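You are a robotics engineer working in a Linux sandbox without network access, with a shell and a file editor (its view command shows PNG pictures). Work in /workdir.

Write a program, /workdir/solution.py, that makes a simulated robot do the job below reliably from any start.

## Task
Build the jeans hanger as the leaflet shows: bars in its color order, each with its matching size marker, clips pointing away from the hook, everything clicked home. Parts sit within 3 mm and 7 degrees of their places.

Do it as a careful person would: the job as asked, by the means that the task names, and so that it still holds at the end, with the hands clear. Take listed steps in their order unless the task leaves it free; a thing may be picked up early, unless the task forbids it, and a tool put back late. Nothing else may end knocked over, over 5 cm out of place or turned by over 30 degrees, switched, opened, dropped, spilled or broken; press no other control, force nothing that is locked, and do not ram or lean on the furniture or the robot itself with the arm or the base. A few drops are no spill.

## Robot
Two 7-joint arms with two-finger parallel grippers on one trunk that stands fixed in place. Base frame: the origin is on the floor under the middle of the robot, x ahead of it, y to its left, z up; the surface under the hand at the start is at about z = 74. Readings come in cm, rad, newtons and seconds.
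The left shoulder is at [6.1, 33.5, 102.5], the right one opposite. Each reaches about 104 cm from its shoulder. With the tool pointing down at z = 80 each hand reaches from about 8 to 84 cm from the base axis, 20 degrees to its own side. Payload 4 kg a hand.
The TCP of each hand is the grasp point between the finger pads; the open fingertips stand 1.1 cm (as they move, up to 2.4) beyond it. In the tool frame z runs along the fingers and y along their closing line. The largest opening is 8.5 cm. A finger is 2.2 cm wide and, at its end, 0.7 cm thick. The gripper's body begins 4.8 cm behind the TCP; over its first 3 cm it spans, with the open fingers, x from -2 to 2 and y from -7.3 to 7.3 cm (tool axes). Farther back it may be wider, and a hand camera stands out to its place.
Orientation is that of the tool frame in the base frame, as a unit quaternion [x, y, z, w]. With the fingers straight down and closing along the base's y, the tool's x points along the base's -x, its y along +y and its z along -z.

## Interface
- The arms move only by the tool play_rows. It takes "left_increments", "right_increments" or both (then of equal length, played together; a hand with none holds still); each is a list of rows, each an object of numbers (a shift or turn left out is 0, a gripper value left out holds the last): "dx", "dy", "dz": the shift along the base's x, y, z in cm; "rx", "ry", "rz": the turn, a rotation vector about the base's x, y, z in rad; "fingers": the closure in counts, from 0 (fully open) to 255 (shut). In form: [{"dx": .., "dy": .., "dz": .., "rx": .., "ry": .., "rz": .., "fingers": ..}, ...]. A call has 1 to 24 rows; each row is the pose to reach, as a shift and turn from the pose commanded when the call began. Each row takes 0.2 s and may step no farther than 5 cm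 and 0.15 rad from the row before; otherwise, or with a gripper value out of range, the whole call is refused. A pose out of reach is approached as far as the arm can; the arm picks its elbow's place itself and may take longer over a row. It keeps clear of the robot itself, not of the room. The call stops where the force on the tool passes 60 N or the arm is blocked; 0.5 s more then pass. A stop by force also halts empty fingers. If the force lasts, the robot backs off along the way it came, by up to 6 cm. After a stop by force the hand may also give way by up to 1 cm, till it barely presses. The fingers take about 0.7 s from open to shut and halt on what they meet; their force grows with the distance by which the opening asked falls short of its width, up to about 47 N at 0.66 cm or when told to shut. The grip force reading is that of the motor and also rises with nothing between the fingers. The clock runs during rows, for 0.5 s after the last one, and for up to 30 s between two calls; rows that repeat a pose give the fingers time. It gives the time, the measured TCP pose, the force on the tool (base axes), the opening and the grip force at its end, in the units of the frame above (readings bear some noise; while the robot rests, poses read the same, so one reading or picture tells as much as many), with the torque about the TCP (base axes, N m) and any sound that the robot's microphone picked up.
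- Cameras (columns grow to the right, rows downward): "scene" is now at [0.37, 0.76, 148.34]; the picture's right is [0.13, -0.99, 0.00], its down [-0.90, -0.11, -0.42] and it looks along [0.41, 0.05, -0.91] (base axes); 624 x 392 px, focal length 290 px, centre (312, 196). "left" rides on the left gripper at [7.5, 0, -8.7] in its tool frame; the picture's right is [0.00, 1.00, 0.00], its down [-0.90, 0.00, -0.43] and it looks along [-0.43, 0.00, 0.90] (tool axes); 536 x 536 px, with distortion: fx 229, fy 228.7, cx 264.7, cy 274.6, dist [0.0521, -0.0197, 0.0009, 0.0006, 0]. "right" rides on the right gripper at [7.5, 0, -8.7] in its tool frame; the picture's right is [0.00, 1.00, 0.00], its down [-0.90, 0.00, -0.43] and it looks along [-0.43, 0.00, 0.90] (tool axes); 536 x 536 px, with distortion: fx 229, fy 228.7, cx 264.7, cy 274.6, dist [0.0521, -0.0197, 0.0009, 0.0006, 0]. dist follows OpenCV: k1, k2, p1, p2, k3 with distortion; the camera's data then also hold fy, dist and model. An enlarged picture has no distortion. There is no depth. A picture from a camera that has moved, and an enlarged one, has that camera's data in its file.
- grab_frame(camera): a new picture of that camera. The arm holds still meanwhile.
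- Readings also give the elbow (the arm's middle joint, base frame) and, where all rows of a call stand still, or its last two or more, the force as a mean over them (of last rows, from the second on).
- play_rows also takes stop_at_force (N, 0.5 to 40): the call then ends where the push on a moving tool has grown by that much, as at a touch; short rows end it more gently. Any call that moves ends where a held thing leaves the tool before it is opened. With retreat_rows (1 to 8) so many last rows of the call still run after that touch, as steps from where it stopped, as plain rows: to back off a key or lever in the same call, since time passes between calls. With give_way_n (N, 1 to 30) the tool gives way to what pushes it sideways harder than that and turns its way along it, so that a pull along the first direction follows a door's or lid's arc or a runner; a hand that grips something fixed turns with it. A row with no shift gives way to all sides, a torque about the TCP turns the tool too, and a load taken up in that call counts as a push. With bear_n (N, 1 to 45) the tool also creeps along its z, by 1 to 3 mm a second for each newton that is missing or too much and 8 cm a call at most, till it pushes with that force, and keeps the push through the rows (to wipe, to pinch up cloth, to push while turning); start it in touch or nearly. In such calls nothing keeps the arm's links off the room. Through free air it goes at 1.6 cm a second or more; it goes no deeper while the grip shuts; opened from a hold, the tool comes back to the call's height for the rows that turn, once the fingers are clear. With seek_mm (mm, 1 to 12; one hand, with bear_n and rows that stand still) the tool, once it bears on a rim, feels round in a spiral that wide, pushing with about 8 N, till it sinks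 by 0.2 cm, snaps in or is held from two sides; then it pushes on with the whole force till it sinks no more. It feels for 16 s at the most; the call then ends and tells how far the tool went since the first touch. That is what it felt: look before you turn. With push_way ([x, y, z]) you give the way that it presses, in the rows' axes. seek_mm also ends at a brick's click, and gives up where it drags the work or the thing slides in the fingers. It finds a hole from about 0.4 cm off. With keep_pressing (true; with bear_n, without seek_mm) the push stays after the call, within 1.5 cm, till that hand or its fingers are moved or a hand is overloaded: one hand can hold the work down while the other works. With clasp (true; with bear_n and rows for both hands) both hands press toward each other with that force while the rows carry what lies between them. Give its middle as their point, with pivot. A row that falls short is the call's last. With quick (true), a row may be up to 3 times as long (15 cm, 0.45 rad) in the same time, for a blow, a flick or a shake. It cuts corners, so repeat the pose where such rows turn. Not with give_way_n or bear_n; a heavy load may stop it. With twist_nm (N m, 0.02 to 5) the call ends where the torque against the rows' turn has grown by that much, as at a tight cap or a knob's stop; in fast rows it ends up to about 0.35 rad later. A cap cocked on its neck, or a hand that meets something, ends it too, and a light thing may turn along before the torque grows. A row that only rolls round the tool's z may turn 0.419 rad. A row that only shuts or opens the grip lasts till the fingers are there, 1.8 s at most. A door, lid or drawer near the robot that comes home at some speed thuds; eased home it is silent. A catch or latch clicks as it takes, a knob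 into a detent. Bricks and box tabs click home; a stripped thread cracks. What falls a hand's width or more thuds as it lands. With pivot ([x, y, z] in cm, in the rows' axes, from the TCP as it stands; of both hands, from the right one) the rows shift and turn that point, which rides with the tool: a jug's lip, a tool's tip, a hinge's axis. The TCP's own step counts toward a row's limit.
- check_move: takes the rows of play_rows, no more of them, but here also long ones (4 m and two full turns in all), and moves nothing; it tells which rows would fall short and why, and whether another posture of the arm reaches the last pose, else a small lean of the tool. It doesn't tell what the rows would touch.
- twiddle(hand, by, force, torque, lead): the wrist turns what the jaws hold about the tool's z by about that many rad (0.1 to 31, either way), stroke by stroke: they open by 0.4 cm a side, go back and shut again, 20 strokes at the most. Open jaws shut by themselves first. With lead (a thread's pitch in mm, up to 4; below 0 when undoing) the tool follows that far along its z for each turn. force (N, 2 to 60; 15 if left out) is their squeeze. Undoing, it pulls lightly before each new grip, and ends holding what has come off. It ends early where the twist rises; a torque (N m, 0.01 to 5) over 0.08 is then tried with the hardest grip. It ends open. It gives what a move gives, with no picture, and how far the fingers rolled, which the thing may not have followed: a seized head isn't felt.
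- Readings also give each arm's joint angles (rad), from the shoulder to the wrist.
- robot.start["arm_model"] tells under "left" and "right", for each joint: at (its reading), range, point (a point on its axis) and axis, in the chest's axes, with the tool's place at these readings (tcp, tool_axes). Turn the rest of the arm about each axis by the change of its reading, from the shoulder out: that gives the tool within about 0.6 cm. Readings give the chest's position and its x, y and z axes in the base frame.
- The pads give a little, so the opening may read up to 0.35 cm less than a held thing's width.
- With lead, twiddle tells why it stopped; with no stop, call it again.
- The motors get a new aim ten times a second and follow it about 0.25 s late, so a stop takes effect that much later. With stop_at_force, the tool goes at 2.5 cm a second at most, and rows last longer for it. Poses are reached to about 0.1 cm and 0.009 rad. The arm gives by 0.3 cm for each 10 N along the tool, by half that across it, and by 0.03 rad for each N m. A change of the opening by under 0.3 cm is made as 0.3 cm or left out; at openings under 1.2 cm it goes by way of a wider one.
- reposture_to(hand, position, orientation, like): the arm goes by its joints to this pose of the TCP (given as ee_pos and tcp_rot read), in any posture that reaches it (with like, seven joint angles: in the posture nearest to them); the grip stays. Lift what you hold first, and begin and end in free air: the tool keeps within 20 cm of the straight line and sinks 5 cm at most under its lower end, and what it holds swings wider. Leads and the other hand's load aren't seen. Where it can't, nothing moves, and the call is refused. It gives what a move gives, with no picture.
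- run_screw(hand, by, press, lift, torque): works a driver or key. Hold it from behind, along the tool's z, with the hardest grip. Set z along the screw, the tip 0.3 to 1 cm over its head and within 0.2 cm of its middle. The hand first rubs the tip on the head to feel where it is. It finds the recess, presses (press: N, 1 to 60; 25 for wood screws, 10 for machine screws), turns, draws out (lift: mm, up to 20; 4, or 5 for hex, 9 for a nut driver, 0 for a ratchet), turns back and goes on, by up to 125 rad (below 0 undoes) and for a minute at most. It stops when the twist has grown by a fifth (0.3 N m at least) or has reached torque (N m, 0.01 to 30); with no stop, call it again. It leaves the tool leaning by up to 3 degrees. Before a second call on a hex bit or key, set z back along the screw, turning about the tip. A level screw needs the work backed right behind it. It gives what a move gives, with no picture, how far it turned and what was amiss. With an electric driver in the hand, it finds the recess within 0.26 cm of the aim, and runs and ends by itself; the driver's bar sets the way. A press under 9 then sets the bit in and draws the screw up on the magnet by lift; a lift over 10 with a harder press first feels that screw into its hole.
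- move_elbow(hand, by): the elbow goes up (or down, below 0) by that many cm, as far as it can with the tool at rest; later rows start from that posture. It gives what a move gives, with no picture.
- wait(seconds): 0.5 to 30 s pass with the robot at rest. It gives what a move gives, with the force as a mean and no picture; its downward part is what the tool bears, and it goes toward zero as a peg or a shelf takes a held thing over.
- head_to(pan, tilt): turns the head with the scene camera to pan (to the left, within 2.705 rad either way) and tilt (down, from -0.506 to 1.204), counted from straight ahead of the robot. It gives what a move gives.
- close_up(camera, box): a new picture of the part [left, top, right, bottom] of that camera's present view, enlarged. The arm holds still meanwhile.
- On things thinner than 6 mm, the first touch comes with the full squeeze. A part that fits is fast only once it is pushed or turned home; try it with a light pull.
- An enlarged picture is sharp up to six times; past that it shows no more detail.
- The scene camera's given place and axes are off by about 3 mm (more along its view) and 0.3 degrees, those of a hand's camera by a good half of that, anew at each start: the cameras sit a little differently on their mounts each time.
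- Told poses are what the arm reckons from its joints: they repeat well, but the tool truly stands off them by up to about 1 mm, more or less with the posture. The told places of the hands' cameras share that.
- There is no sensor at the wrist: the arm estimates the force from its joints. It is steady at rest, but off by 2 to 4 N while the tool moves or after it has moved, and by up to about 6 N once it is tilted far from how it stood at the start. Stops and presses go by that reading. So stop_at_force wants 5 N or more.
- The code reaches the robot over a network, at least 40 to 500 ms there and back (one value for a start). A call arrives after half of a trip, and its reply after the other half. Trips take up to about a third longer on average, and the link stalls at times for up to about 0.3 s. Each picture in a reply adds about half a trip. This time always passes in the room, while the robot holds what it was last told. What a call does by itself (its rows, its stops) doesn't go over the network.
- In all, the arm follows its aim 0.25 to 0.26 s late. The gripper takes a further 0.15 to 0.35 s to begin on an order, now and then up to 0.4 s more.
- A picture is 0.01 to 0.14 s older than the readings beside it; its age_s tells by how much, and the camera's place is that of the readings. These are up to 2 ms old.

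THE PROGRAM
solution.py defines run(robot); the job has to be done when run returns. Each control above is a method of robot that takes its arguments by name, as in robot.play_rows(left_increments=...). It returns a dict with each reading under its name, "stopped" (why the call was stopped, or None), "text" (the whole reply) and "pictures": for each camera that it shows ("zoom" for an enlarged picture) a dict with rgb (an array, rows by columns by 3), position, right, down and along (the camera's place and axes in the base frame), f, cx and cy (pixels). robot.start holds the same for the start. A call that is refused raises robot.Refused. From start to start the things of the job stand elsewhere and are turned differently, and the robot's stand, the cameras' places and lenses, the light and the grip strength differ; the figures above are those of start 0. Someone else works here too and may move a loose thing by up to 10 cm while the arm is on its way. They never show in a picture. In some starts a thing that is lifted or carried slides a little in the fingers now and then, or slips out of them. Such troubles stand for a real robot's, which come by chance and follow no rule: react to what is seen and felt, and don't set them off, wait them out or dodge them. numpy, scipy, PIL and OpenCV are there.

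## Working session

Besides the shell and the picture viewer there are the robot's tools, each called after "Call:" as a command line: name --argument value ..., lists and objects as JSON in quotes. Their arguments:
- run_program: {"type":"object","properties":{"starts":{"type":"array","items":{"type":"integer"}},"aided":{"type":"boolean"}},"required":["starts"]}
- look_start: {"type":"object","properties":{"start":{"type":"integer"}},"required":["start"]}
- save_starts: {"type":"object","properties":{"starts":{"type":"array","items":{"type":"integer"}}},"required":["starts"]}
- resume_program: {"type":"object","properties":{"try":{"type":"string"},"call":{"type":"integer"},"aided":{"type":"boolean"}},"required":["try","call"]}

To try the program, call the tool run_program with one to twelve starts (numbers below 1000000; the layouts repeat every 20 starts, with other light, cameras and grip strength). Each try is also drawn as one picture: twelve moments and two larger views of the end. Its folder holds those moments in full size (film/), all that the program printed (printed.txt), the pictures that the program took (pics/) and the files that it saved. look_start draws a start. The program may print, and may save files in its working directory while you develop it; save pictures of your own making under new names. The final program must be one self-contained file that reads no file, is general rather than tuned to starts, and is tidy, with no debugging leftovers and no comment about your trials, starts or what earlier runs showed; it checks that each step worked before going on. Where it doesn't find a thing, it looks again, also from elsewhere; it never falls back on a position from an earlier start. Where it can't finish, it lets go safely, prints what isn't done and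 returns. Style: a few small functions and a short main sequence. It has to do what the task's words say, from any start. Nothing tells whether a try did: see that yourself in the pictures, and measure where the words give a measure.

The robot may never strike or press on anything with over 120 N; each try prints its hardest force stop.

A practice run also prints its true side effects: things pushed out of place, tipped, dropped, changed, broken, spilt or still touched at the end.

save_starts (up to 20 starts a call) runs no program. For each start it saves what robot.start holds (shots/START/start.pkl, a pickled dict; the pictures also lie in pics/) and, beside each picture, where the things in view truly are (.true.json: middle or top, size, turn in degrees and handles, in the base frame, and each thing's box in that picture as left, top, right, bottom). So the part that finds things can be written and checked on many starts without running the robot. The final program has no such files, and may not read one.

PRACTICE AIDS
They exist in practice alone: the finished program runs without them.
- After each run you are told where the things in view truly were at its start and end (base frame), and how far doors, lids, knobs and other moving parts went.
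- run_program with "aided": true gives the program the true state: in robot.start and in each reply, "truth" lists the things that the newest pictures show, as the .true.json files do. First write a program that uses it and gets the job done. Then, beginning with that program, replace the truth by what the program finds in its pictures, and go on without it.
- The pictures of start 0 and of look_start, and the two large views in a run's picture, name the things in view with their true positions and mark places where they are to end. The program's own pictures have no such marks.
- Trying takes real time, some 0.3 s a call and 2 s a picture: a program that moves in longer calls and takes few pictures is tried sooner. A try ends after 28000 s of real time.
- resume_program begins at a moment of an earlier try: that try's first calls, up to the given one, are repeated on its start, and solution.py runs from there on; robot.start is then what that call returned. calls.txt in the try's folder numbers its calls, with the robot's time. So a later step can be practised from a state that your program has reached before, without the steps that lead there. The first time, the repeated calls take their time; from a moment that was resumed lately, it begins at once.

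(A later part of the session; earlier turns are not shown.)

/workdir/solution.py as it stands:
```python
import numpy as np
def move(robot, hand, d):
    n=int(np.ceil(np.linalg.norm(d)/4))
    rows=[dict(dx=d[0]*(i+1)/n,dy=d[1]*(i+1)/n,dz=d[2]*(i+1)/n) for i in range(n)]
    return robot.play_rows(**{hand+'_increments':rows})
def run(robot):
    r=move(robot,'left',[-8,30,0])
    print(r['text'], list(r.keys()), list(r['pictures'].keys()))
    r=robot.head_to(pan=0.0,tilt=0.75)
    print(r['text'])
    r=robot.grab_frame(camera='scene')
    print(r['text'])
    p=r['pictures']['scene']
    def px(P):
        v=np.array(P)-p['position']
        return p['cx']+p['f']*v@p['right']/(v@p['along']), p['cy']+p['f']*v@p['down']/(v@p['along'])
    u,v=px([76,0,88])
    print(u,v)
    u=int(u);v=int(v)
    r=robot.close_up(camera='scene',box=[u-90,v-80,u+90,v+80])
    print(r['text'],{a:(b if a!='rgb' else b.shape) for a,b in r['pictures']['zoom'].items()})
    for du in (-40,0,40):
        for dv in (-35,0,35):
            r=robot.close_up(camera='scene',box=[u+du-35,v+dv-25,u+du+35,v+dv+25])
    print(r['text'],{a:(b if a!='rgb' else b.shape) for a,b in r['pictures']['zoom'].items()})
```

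View /workdir/runs/003_start0/film.png

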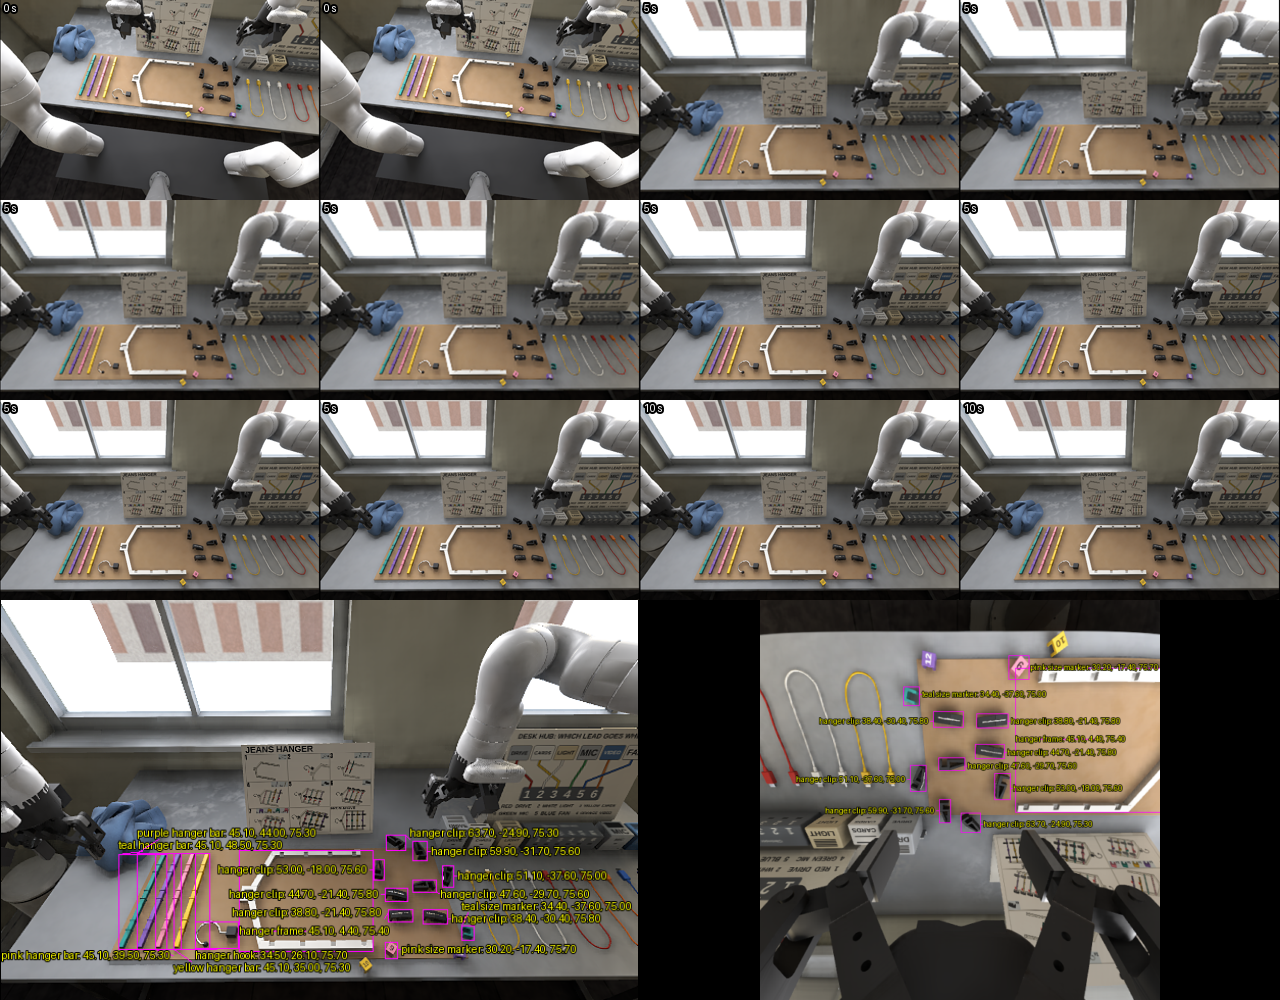

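```bash
cd /workdir; python3 -c "
import cv2,numpy as np
ims=[cv2.imread(f'runs/003_start0/pics/{i:03d}_zoom.png') for i in range(6,15)]
cv2.imwrite('/tmp/a.png',np.hstack([np.vstack(ims[i:i+3]) for i in (0,3,6)]))
"
```

```text
(no output)
```

View /tmp/a.png

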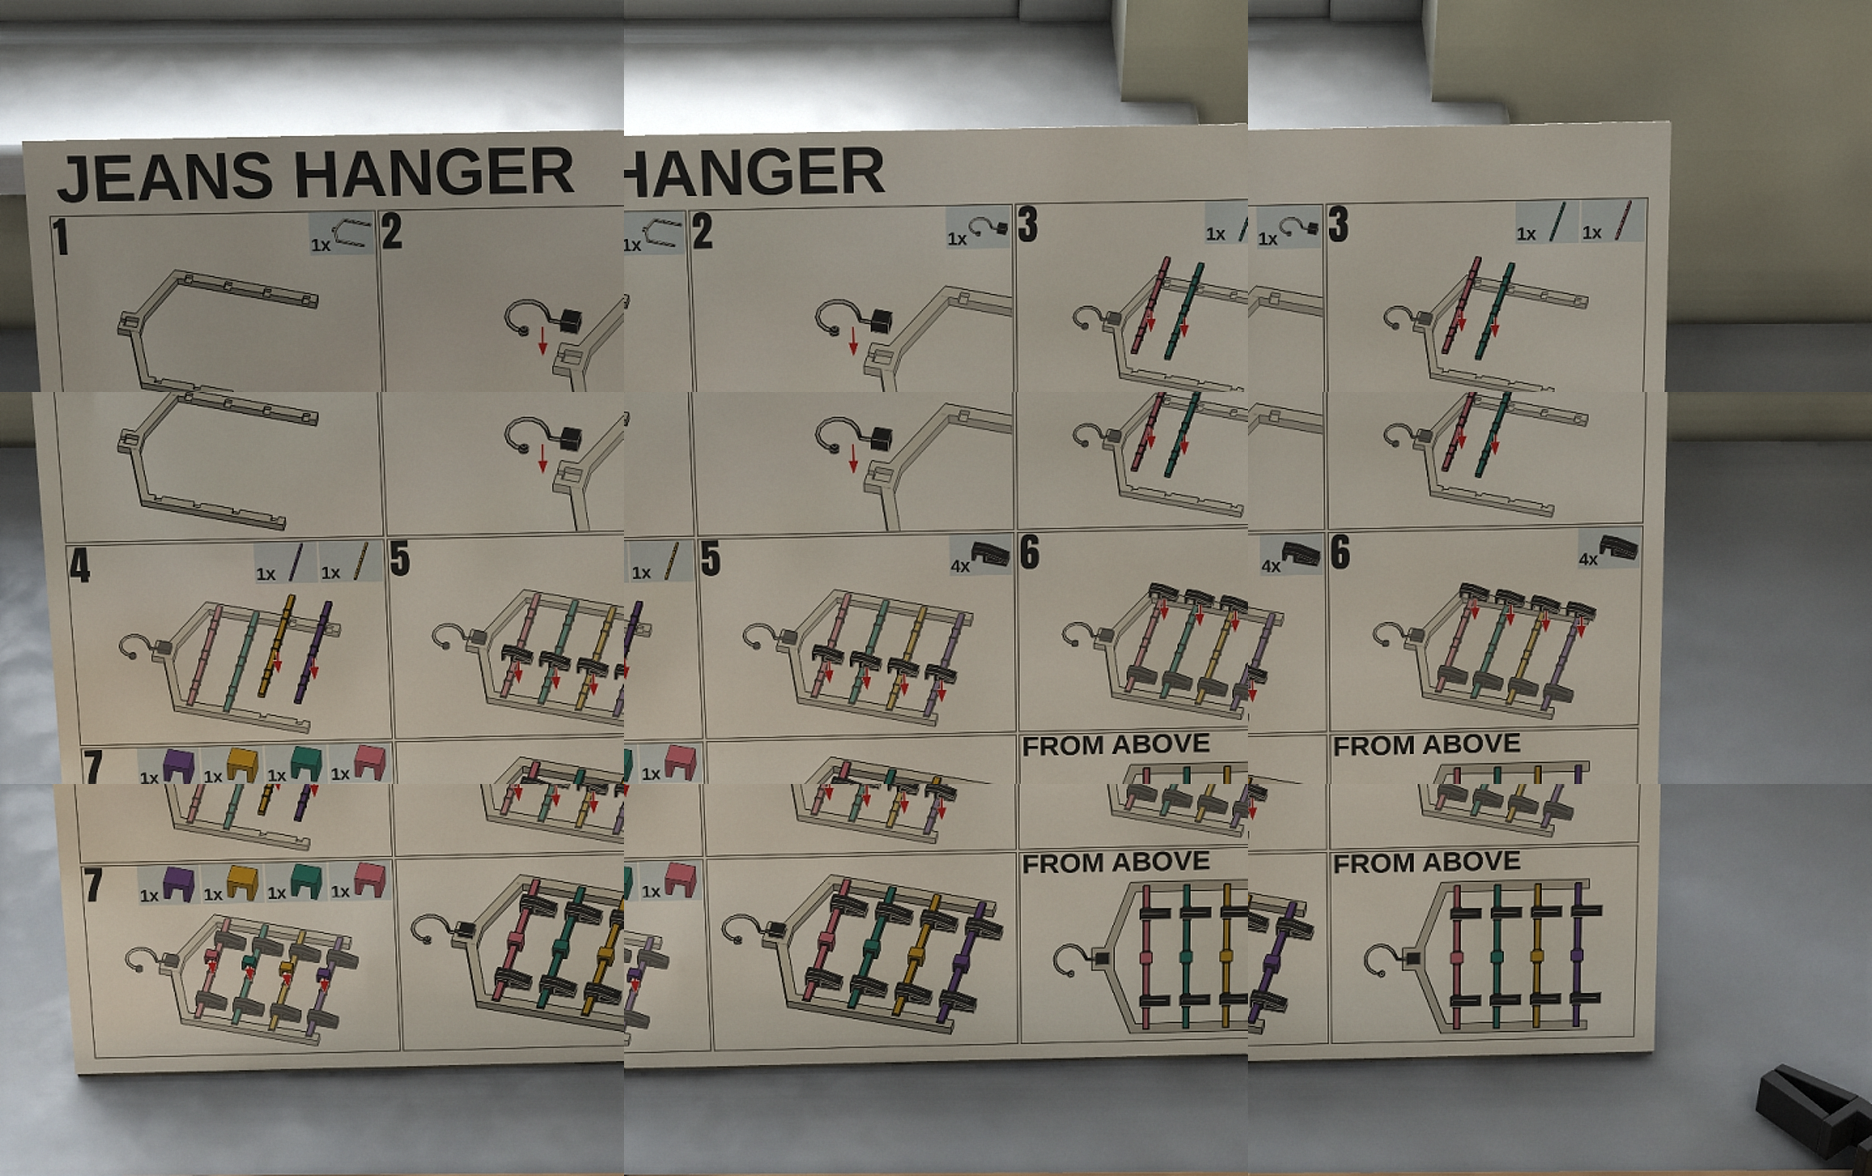

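```bash
mkdir -p /workdir/dev; cd /workdir; cat > dev/explib.py <<'E'
import numpy as np, cv2, pickle, json
from scipy.spatial.transform import Rotation as Rot
def Rz(a): return Rot.from_rotvec([0,0,a]).as_matrix()
def Rx(a): return Rot.from_rotvec([a,0,0]).as_matrix()
def Ry(a): return Rot.from_rotvec([0,a,0]).as_matrix()
DOWN=np.diag([-1.,1,-1])
CAM=np.array([7.5,0,-8.7]); ALONG=np.array([-0.43,0,0.903])
class B:
    def __init__(s,robot):
        s.robot=robot; s.r=robot.start
    def pose(s,h):
        return np.array(s.r[h+'_ee_pos'],float), Rot.from_quat(s.r[h+'_tcp_rot']).as_matrix()
    def goto(s,h,p,R=None,step=4.0,fingers=None,**kw):
        for it in range(6):
            p0,R0=s.pose(h)
            if R is None: R=R0
            d=np.array(p)-p0; w=Rot.from_matrix(R@R0.T).as_rotvec()
            n=max(1,int(np.ceil(max(np.linalg.norm(d)/step,np.linalg.norm(w)/0.14))))
            rows=[]
            for i in range(min(n,24)):
                t=(i+1)/n
                row=dict(zip(('dx','dy','dz','rx','ry','rz'),map(float,np.r_[d*t,w*t])))
                if fingers is not None: row['fingers']=fingers
                rows.append(row)
            s.r=s.robot.play_rows(**{h+'_increments':rows},**kw)
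            if n<=24 or s.r['stopped']: break
        p1,R1=s.pose(h)
        print('goto',h,np.round(p,2),'err',np.round(p1-p,2),round(float(np.linalg.norm(Rot.from_matrix(R@R1.T).as_rotvec())),3),s.r['stopped'],'F',s.r[h+'_force'],'gap',s.r[h+'_finger_gap'],s.r[h+'_grasp_force'],'q',s.r[h+'_joint angles'], [l for l in s.r['text'].split('\n') if not l.startswith(('left','right','ch','head','clock'))])
        return s.r
    def cam(s,h):
        p,R=s.pose(h)
        return dict(position=p+R@CAM,right=R@[0,1,0],down=R@[-0.903,0,-0.43],along=R@ALONG,f=229,cx=264.7,cy=274.6)
    def zoom(s,h,P,half):
        c=s.cam(h); v=np.array(P)-c['position']; z=v@c['along']
        u=c['cx']+c['f']*(v@c['right'])/z; w=c['cy']+c['f']*(v@c['down'])/z; k=half*c['f']/z
        box=[int(np.clip(x,0,536)) for x in (u-k,w-k,u+k,w+k)]
        r=s.robot.close_up(camera=h,box=box)
        print('zoom',box,r['text'])
        return r['pictures']['zoom']
    def view(s,h,P,R,dist):
        return s.goto(h,np.array(P)-R@(CAM+ALONG*dist),R)
E
cat > dev/e1.py <<'E'
def run(robot):
    b=B(robot)
    R=DOWN
    Rv=Ry(0.44)@DOWN
    print(Rv@ALONG)
    b.view('left',[45.1,19.5,76],Rv,20); robot.grab_frame(camera='left'); b.zoom('left',[45.1,19.5,76],4)
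    b.view('left',[34.5,26.1,76],Rv,20); b.zoom('left',[34.5,26.1,76],6)
    b.view('left',[34.5,26.1,76],DOWN,20); b.zoom('left',[34.5,26.1,76],6)
    b.view('left',[38,37,76],Rv,20); robot.grab_frame(camera='left'); b.zoom('left',[38,37,76],8)
    b.view('left',[59,6,76],Rv,20); robot.grab_frame(camera='left'); b.zoom('left',[59,6,76],6)
    b.view('left',[56,6,76],DOWN,22); b.zoom('left',[59,6,76],6)
    b.goto('left',[40,30,100],DOWN)
    b.view('right',[41.8,-21.4,76],Rv,20); robot.grab_frame(camera='right'); b.zoom('right',[41.8,-21.4,76],5.5)
    b.view('right',[38.8,-21.4,76],Ry(-0.3)@DOWN,20); b.zoom('right',[38.8,-21.4,76],4)
    b.view('right',[47.6,-29.7,76],Rv,20); b.zoom('right',[47.6,-29.7,76],4)
    b.view('right',[47.6,-29.7,76],DOWN,20); b.zoom('right',[47.6,-29.7,76],4)
    b.view('right',[53,-18,76],Rv,20); b.zoom('right',[53,-18,76],4)
    b.view('right',[53,-18,76],DOWN,20); b.zoom('right',[53,-18,76],4)
    b.view('right',[34.4,-37.6,75],Rv,20); b.zoom('right',[34.4,-37.6,75],3)
    b.view('right',[34.4,-37.6,75],DOWN,20); b.zoom('right',[34.4,-37.6,75],3)
    b.view('right',[30.2,-17.4,75.7],Rv,20); b.zoom('right',[30.2,-17.4,75.7],3)
    b.view('right',[30.2,-17.4,75.7],DOWN,20); b.zoom('right',[30.2,-17.4,75.7],3)
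    print(b.r['truth'])
E
cat dev/explib.py dev/e1.py > solution.py
```

```text
(no output)
```

Call:
run_program --starts '[0]' --aided true

```text
start 0: the program ran to its end; ended at 42 s after 37 calls; force stops 0; side effects: none; picture: runs/004_start0/film.png
truly, at the start (base frame, cm): hanger frame middle [45.1, 4.4, 75.4], turned -90.0 degrees; hanger hook middle [34.5, 26.1, 75.7], turned -90.0 degrees; pink hanger bar middle [45.1, 39.5, 75.3], turned -90.0 degrees; teal hanger bar middle [45.1, 48.5, 75.3], turned -90.0 degrees; yellow hanger bar middle [45.1, 35.0, 75.3], turned -90.0 degrees; purple hanger bar middle [45.1, 44.0, 75.3], turned -90.0 degrees; hanger clip middle [38.8, -21.4, 75.8], turned -84.0 degrees; hanger clip middle [44.7, -21.4, 75.8], turned -98.0 degrees; hanger clip middle [53.0, -18.0, 75.6], turned -13.0 degrees; hanger clip middle [63.7, -24.9, 75.3], turned 38.0 degrees; hanger clip middle [38.4, -30.4, 75.8], turned -98.0 degrees; hanger clip middle [47.6, -29.7, 75.6], turned 92.0 degrees; hanger clip middle [51.1, -37.6, 75.0], turned 153.0 degrees; hanger clip middle [59.9, -31.7, 75.6], turned 3.0 degrees; pink size marker middle [30.2, -17.4, 75.7], turned -37.0 degrees; teal size marker middle [34.4, -37.6, 75.0], turned -18.0 degrees
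truly, at the end (base frame, cm): hanger frame middle [45.1, 4.4, 75.4], turned -90.0 degrees; hanger hook middle [34.5, 26.1, 75.7], turned -90.0 degrees; pink hanger bar middle [45.1, 39.5, 75.3], turned -90.0 degrees; teal hanger bar middle [45.1, 48.5, 75.3], turned -90.0 degrees; yellow hanger bar middle [45.1, 35.0, 75.3], turned -90.0 degrees; purple hanger bar middle [45.1, 44.0, 75.3], turned -90.0 degrees; hanger clip middle [38.8, -21.4, 75.8], turned -84.0 degrees; hanger clip middle [44.7, -21.4, 75.8], turned -98.0 degrees; hanger clip middle [53.0, -18.0, 75.6], turned -13.0 degrees; hanger clip middle [63.7, -24.9, 75.3], turned 38.0 degrees; hanger clip middle [38.4, -30.4, 75.8], turned -98.0 degrees; hanger clip middle [47.6, -29.7, 75.6], turned 92.0 degrees; hanger clip middle [59.9, -31.7, 75.6], turned 3.0 degrees; pink size marker middle [30.2, -17.4, 75.7], turned -37.0 degrees; teal size marker middle [34.4, -37.6, 75.0], turned -18.0 degrees; yellow size marker middle [26.9, -10.9, 75.1], turned -145.0 degrees
552, 1.232, 2.084] []
zoom [228, 240, 297, 309] 7.76 times; it has an f, cx and cy of its own
goto right [ 29.1  -17.4   85.06] err [ 0.01 -0.01  0.04] 0.009 None F [1.6, 0.4, 0.4] gap 8.53 0.0 q [-0.243, 0.545, -1.134, 2.299, 0.771, 0.75, 1.691] []
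zoom [230, 239, 299, 307] 7.77 times; it has an f, cx and cy of its own
[{'name': 'hanger frame', 'centre': [45.1, 4.4, 75.4], 'size': [34.7, 29.4, 1.6], 'yaw': -90.0, 'tilt': 0, 'foot_top_z': [74.6, 76.2]}, {'name': 'hanger hook', 'centre': [34.5, 26.1, 75.7], 'size': [10.5, 6.6, 2.2], 'yaw': -90.0, 'tilt': 0, 'foot_top_z': [74.6, 76.8]}, {'name': 'pink hanger bar', 'centre': [45.1, 39.5, 75.3], 'size': [1.5, 28.0, 1.4], 'yaw': -90.0, 'tilt': 0, 'foot_top_z': [74.6, 76.0]}, {'name': 'teal hanger bar', 'centre': [45.1, 48.5, 75.3], 'size': [1.5, 28.0, 1.4], 'yaw': -90.0, 'tilt': 0, 'foot_top_z': [74.6, 76.0]}, {'name': 'yellow hanger bar', 'centre': [45.1, 35.0, 75.3], 'size': [1.5, 28.0, 1.4], 'yaw': -90.0, 'tilt': 0, 'foot_top_z': [74.6, 76.0]}, {'name': 'purple hanger bar', 'centre': [45.1, 44.0, 75.3], 'size': [1.5, 28.0, 1.4], 'yaw': -90.0, 'tilt': 0, 'foot_top_z': [74.6, 76.0]}, {'name': 'hanger clip', 'centre': [38.8, -21.4, 75.8], 'size': [5.8, 2.0, 2.4], 'yaw': -84.0, 'tilt': 0, 'foot_top_z': [74.6, 77.0]}, {'name': 'hanger clip', 'centre': [44.7, -21.4, 75.8], 'size': [5.8, 2.0, 2.4], 'yaw': -98.0, 'tilt': 0, 'foot_top_z': [74.6, 77.0]}, {'name': 'hanger clip', 'centre': [53.0, -18.0, 75.6], 'size': [5.8, 2.0, 2.4], 'yaw': -13.0, 'tilt': 90, 'foot_top_z': [74.6, 76.6]}, {'name': 'hanger clip', 'centre': [63.7, -24.9, 75.3], 'size': [5.8, 2.0, 2.4], 'yaw': 38.0, 'tilt': 95, 'foot_top_z': [73.9, 76.7]}, {'name': 'hanger clip', 'centre': [38.4, -30.4, 75.8], 'size': [5.8, 2.0, 2.4], 'yaw': -98.0, 'tilt': 0, 'foot_top_z': [74.6, 77.0]}, {'name': 'hanger clip', 'centre': [47.6, -29.7, 75.6], 'size': [5.8, 2.0, 2.4], 'yaw': 92.0, 'tilt': 90, 'foot_top_z': [74.6, 76.6]}, {'name': 'hanger clip', 'centre': [51.1, -37.6, 75.0], 'size': [5.8, 2.0, 2.4], 'yaw': 153.0, 'tilt':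 90, 'foot_top_z': [74.0, 76.0]}, {'name': 'hanger clip', 'centre': [59.9, -31.7, 75.6], 'size': [5.8, 2.0, 2.4], 'yaw': 3.0, 'tilt': 90, 'foot_top_z': [74.6, 76.6]}, {'name': 'pink size marker', 'centre': [30.2, -17.4, 75.7], 'size': [2.3, 2.0, 2.2], 'yaw': -37.0, 'tilt': 0, 'foot_top_z': [74.6, 76.8]}, {'name': 'teal size marker', 'centre': [34.4, -37.6, 75.0], 'size': [2.3, 2.0, 2.2], 'yaw': -18.0, 'tilt': 90, 'foot_top_z': [74.0, 76.0]}]
```

```bash
cd /workdir; cut -c1-220 runs/004_start0/printed.txt | head -40; cat > dev/mont.py <<'E'
import cv2,numpy as np,sys,glob
def mont(files,out,cols=3,size=None,gamma=1.0,label=True):
    ims=[]
    for f in files:
        im=cv2.imread(f) if isinstance(f,str) else f
        if size: im=cv2.resize(im,(size,int(size*im.shape[0]/im.shape[1])),interpolation=cv2.INTER_AREA)
        if gamma!=1: im=(255*(im/255.)**gamma).astype(np.uint8)
        im=im.copy()
        if label and isinstance(f,str): cv2.putText(im,f.split('/')[-1][:-4],(4,16),0,0.5,(0,255,255),1)
        ims.append(im)
    h=max(i.shape[0] for i in ims); w=max(i.shape[1] for i in ims)
    rows=(len(ims)+cols-1)//cols
    M=np.zeros((rows*h,cols*w,3),np.uint8)
    for k,im in enumerate(ims):
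        M[k//cols*h:k//cols*h+im.shape[0],k%cols*w:k%cols*w+im.shape[1]]=im
    cv2.imwrite(out,M)
if __name__=='__main__':
    import argparse
    a=argparse.ArgumentParser(); a.add_argument('out'); a.add_argument('files',nargs='+'); a.add_argument('-c',type=int,default=3); a.add_argument('-s',type=int); a.add_argument('-g',type=float,default=1.0)
    a=a.parse_args(); mont(a.files,a.out,a.c,a.s,a.g)
E
F=($(ls runs/004_start0/pics/*zoom.png)); python3 dev/mont.py /tmp/a.png ${F[@]:0:6}; python3 dev/mont.py /tmp/b.png ${F[@]:6:6} -g 0.6;  python3 dev/mont.py /tmp/c.png ${F[@]:12:6} -c 2
```

```text
[ 0.00441988  0.         -1.00014472]
goto left [48.09 19.5  84.94] err [ 0.06 -0.01  0.01] 0.003 None F [1.0, 1.4, 1.1] gap 8.53 0.0 q [0.058, 0.867, -0.342, 1.332, 0.117, 1.401, 2.756] []
zoom [219, 228, 310, 320] 5.83 times; it has an f, cx and cy of its own
goto left [37.49 26.1  84.94] err [-0.09  0.05  0.01] 0.005 None F [1.9, 0.0, 1.1] gap 8.53 0.0 q [-0.103, 0.658, -0.377, 1.799, 0.133, 1.152, 2.81] []
zoom [195, 206, 333, 343] 3.90 times; it has an f, cx and cy of its own
goto left [33.4  26.1  85.36] err [-0.03 -0.09  0.02] 0.004 None F [3.1, -0.7, -0.6] gap 8.53 0.0 q [-0.079, 0.309, -0.394, 2.288, 0.215, 0.579, 2.662] []
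zoom [197, 206, 334, 343] 3.92 times; it has an f, cx and cy of its own
goto left [40.99 37.   84.94] err [ 0.05  0.04 -0.04] 0.005 None F [1.8, -0.7, 0.8] gap 8.53 0.0 q [-0.41, 0.745, -0.518, 1.677, 0.332, 1.265, 2.901] []
zoom [172, 181, 356, 365] 2.93 times; it has an f, cx and cy of its own
goto left [61.99  6.   84.94] err [-1.17  1.55 -0.04] 0.007 None F [1.8, 1.6, 0.5] gap 8.53 0.2 q [0.346, 1.379, -0.262, 0.129, 0.089, 2.044, 2.717] []
zoom [177, 218, 315, 356] 3.90 times; it has an f, cx and cy of its own
goto left [54.04  6.   87.17] err [0.01 0.07 0.05] 0.006 None F [1.7, 0.6, -0.2] gap 8.53 0.1 q [0.365, 0.744, -0.255, 1.367, 0.195, 1.052, 2.487] []
zoom [205, 241, 323, 359] 4.56 times; it has an f, cx and cy of its own
goto left [ 40  30 100] err [ 0.1  -0.07 -0.05] 0.006 None F [0.9, 0.8, -0.4] gap 8.53 0.0 q [-0.182, 0.154, -0.304, 1.859, 0.047, 1.138, 3.002] []
goto right [ 44.79 -21.4   84.94] err [-0.05 -0.03 -0.03] 0.004 None F [1.2, -0.1, 0.8] gap 8.53 0.0 q [-0.311, 1.051, -1.075, 1.478, 0.618, 1.484, 2.307] []
zoom [202, 211, 328, 338] 4.23 times; it has an f, cx and cy of its own
goto right [ 34.98 -21.4   84.62] err [ 0.02 -0.01  0.09] 0.005 None F [1.1, -0.6, 1.6] gap 8.53 0.1 q [-0.161, 0.391, -0.86, 2.456, 1.255, 0.492, 1.363] []
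zoom [219, 228, 310, 319] 5.89 times; it has an f, cx and cy of its own
goto right [ 50.59 -29.7   84.94] err [ 0.07  0.04 -0.02] 0.01 None F [1.2, -1.2, 0.8] gap 8.53 0.0 q [-0.403, 1.107, -1.045, 1.274, 0.675, 1.621, 2.529] []
zoom [217, 228, 308, 319] 5.89 times; it has an f, cx and cy of its own
goto right [ 46.5  -29.7   85.36] err [-0.1   0.04 -0.03] 0.009 None F [2.2, -0.6, 1.8] gap 8.53 0.0 q [-0.62, 0.799, -1.129, 1.909, 0.873, 1.023, 2.232] []
zoom [218, 229, 310, 320] 5.84 times; it has an f, cx and cy of its own
goto right [ 55.99 -18.    84.94] err [ 0.05 -0.05 -0.1 ] 0.01 None F [-0.1, -1.9, 1.2] gap 8.53 0.1 q [-0.084, 1.215, -1.007, 0.897, 0.665, 1.758, 2.487] []
zoom [219, 229, 311, 320] 5.84 times; it has an f, cx and cy of its own
goto right [ 51.9  -18.    85.36] err [ 0.06 -0.03  0.06] 0.006 None F [1.3, 1.1, 1.5] gap 8.53 0.1 q [-0.271, 0.887, -1.045, 1.639, 0.84, 1.121, 2.135] []
zoom [218, 227, 310, 319] 5.83 times; it has an f, cx and cy of its own
goto right [ 37.39 -37.6   83.94] err [-0.13  0.01  0.01] 0.004 None F [2.2, -0.4, 1.1] gap 8.53 0.0 q [-0.731, 0.948, -1.077, 1.805, 0.686, 1.381, 2.506] []
zoom [230, 241, 299, 310] 7.77 times; it has an f, cx and cy of its own
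goto right [ 33.3  -37.6   84.36] err [ 0.08 -0.02  0.02] 0.006 None F [1.2, 0.0, 0.7] gap 8.53 0.1 q [-1.044, 0.667, -1.258, 2.302, 0.913, 0.845, 2.297] []
zoom [230, 239, 299, 308] 7.76 times; it has an f, cx and cy of its own
goto right [ 33.19 -17.4   84.64] err [-0.01  0.1  -0.03] 0.005 None F [1.2, -0.7, 2.0] gap 8.53 0.0 q [-0.297, 0.942, -1.124, 1.845, 0.552, 1.232, 2.084] []
zoom [228, 240, 297, 309] 7.76 times; it has an f, cx and cy of its own
goto right [ 29.1  -17.4   85.06] err [ 0.01 -0.01  0.04] 0.009 None F [1.6, 0.4, 0.4] gap 8.53 0.0 q [-0.243, 0.545, -1.134, 2.299, 0.771, 0.75, 1.691] []
zoom [230, 239, 299, 307] 7.77 times; it has an f, cx and cy of its own
[{'name': 'hanger frame', 'centre': [45.1, 4.4, 75.4], 'size': [34.7, 29.4, 1.6], 'yaw': -90.0, 'tilt': 0, 'foot_top_z': [74.6, 76.2]}, {'name': 'hanger hook', 'centre': [34.5, 26.1, 75.7], 'size': [10.5, 6.6, 2.2], 'yaw
```

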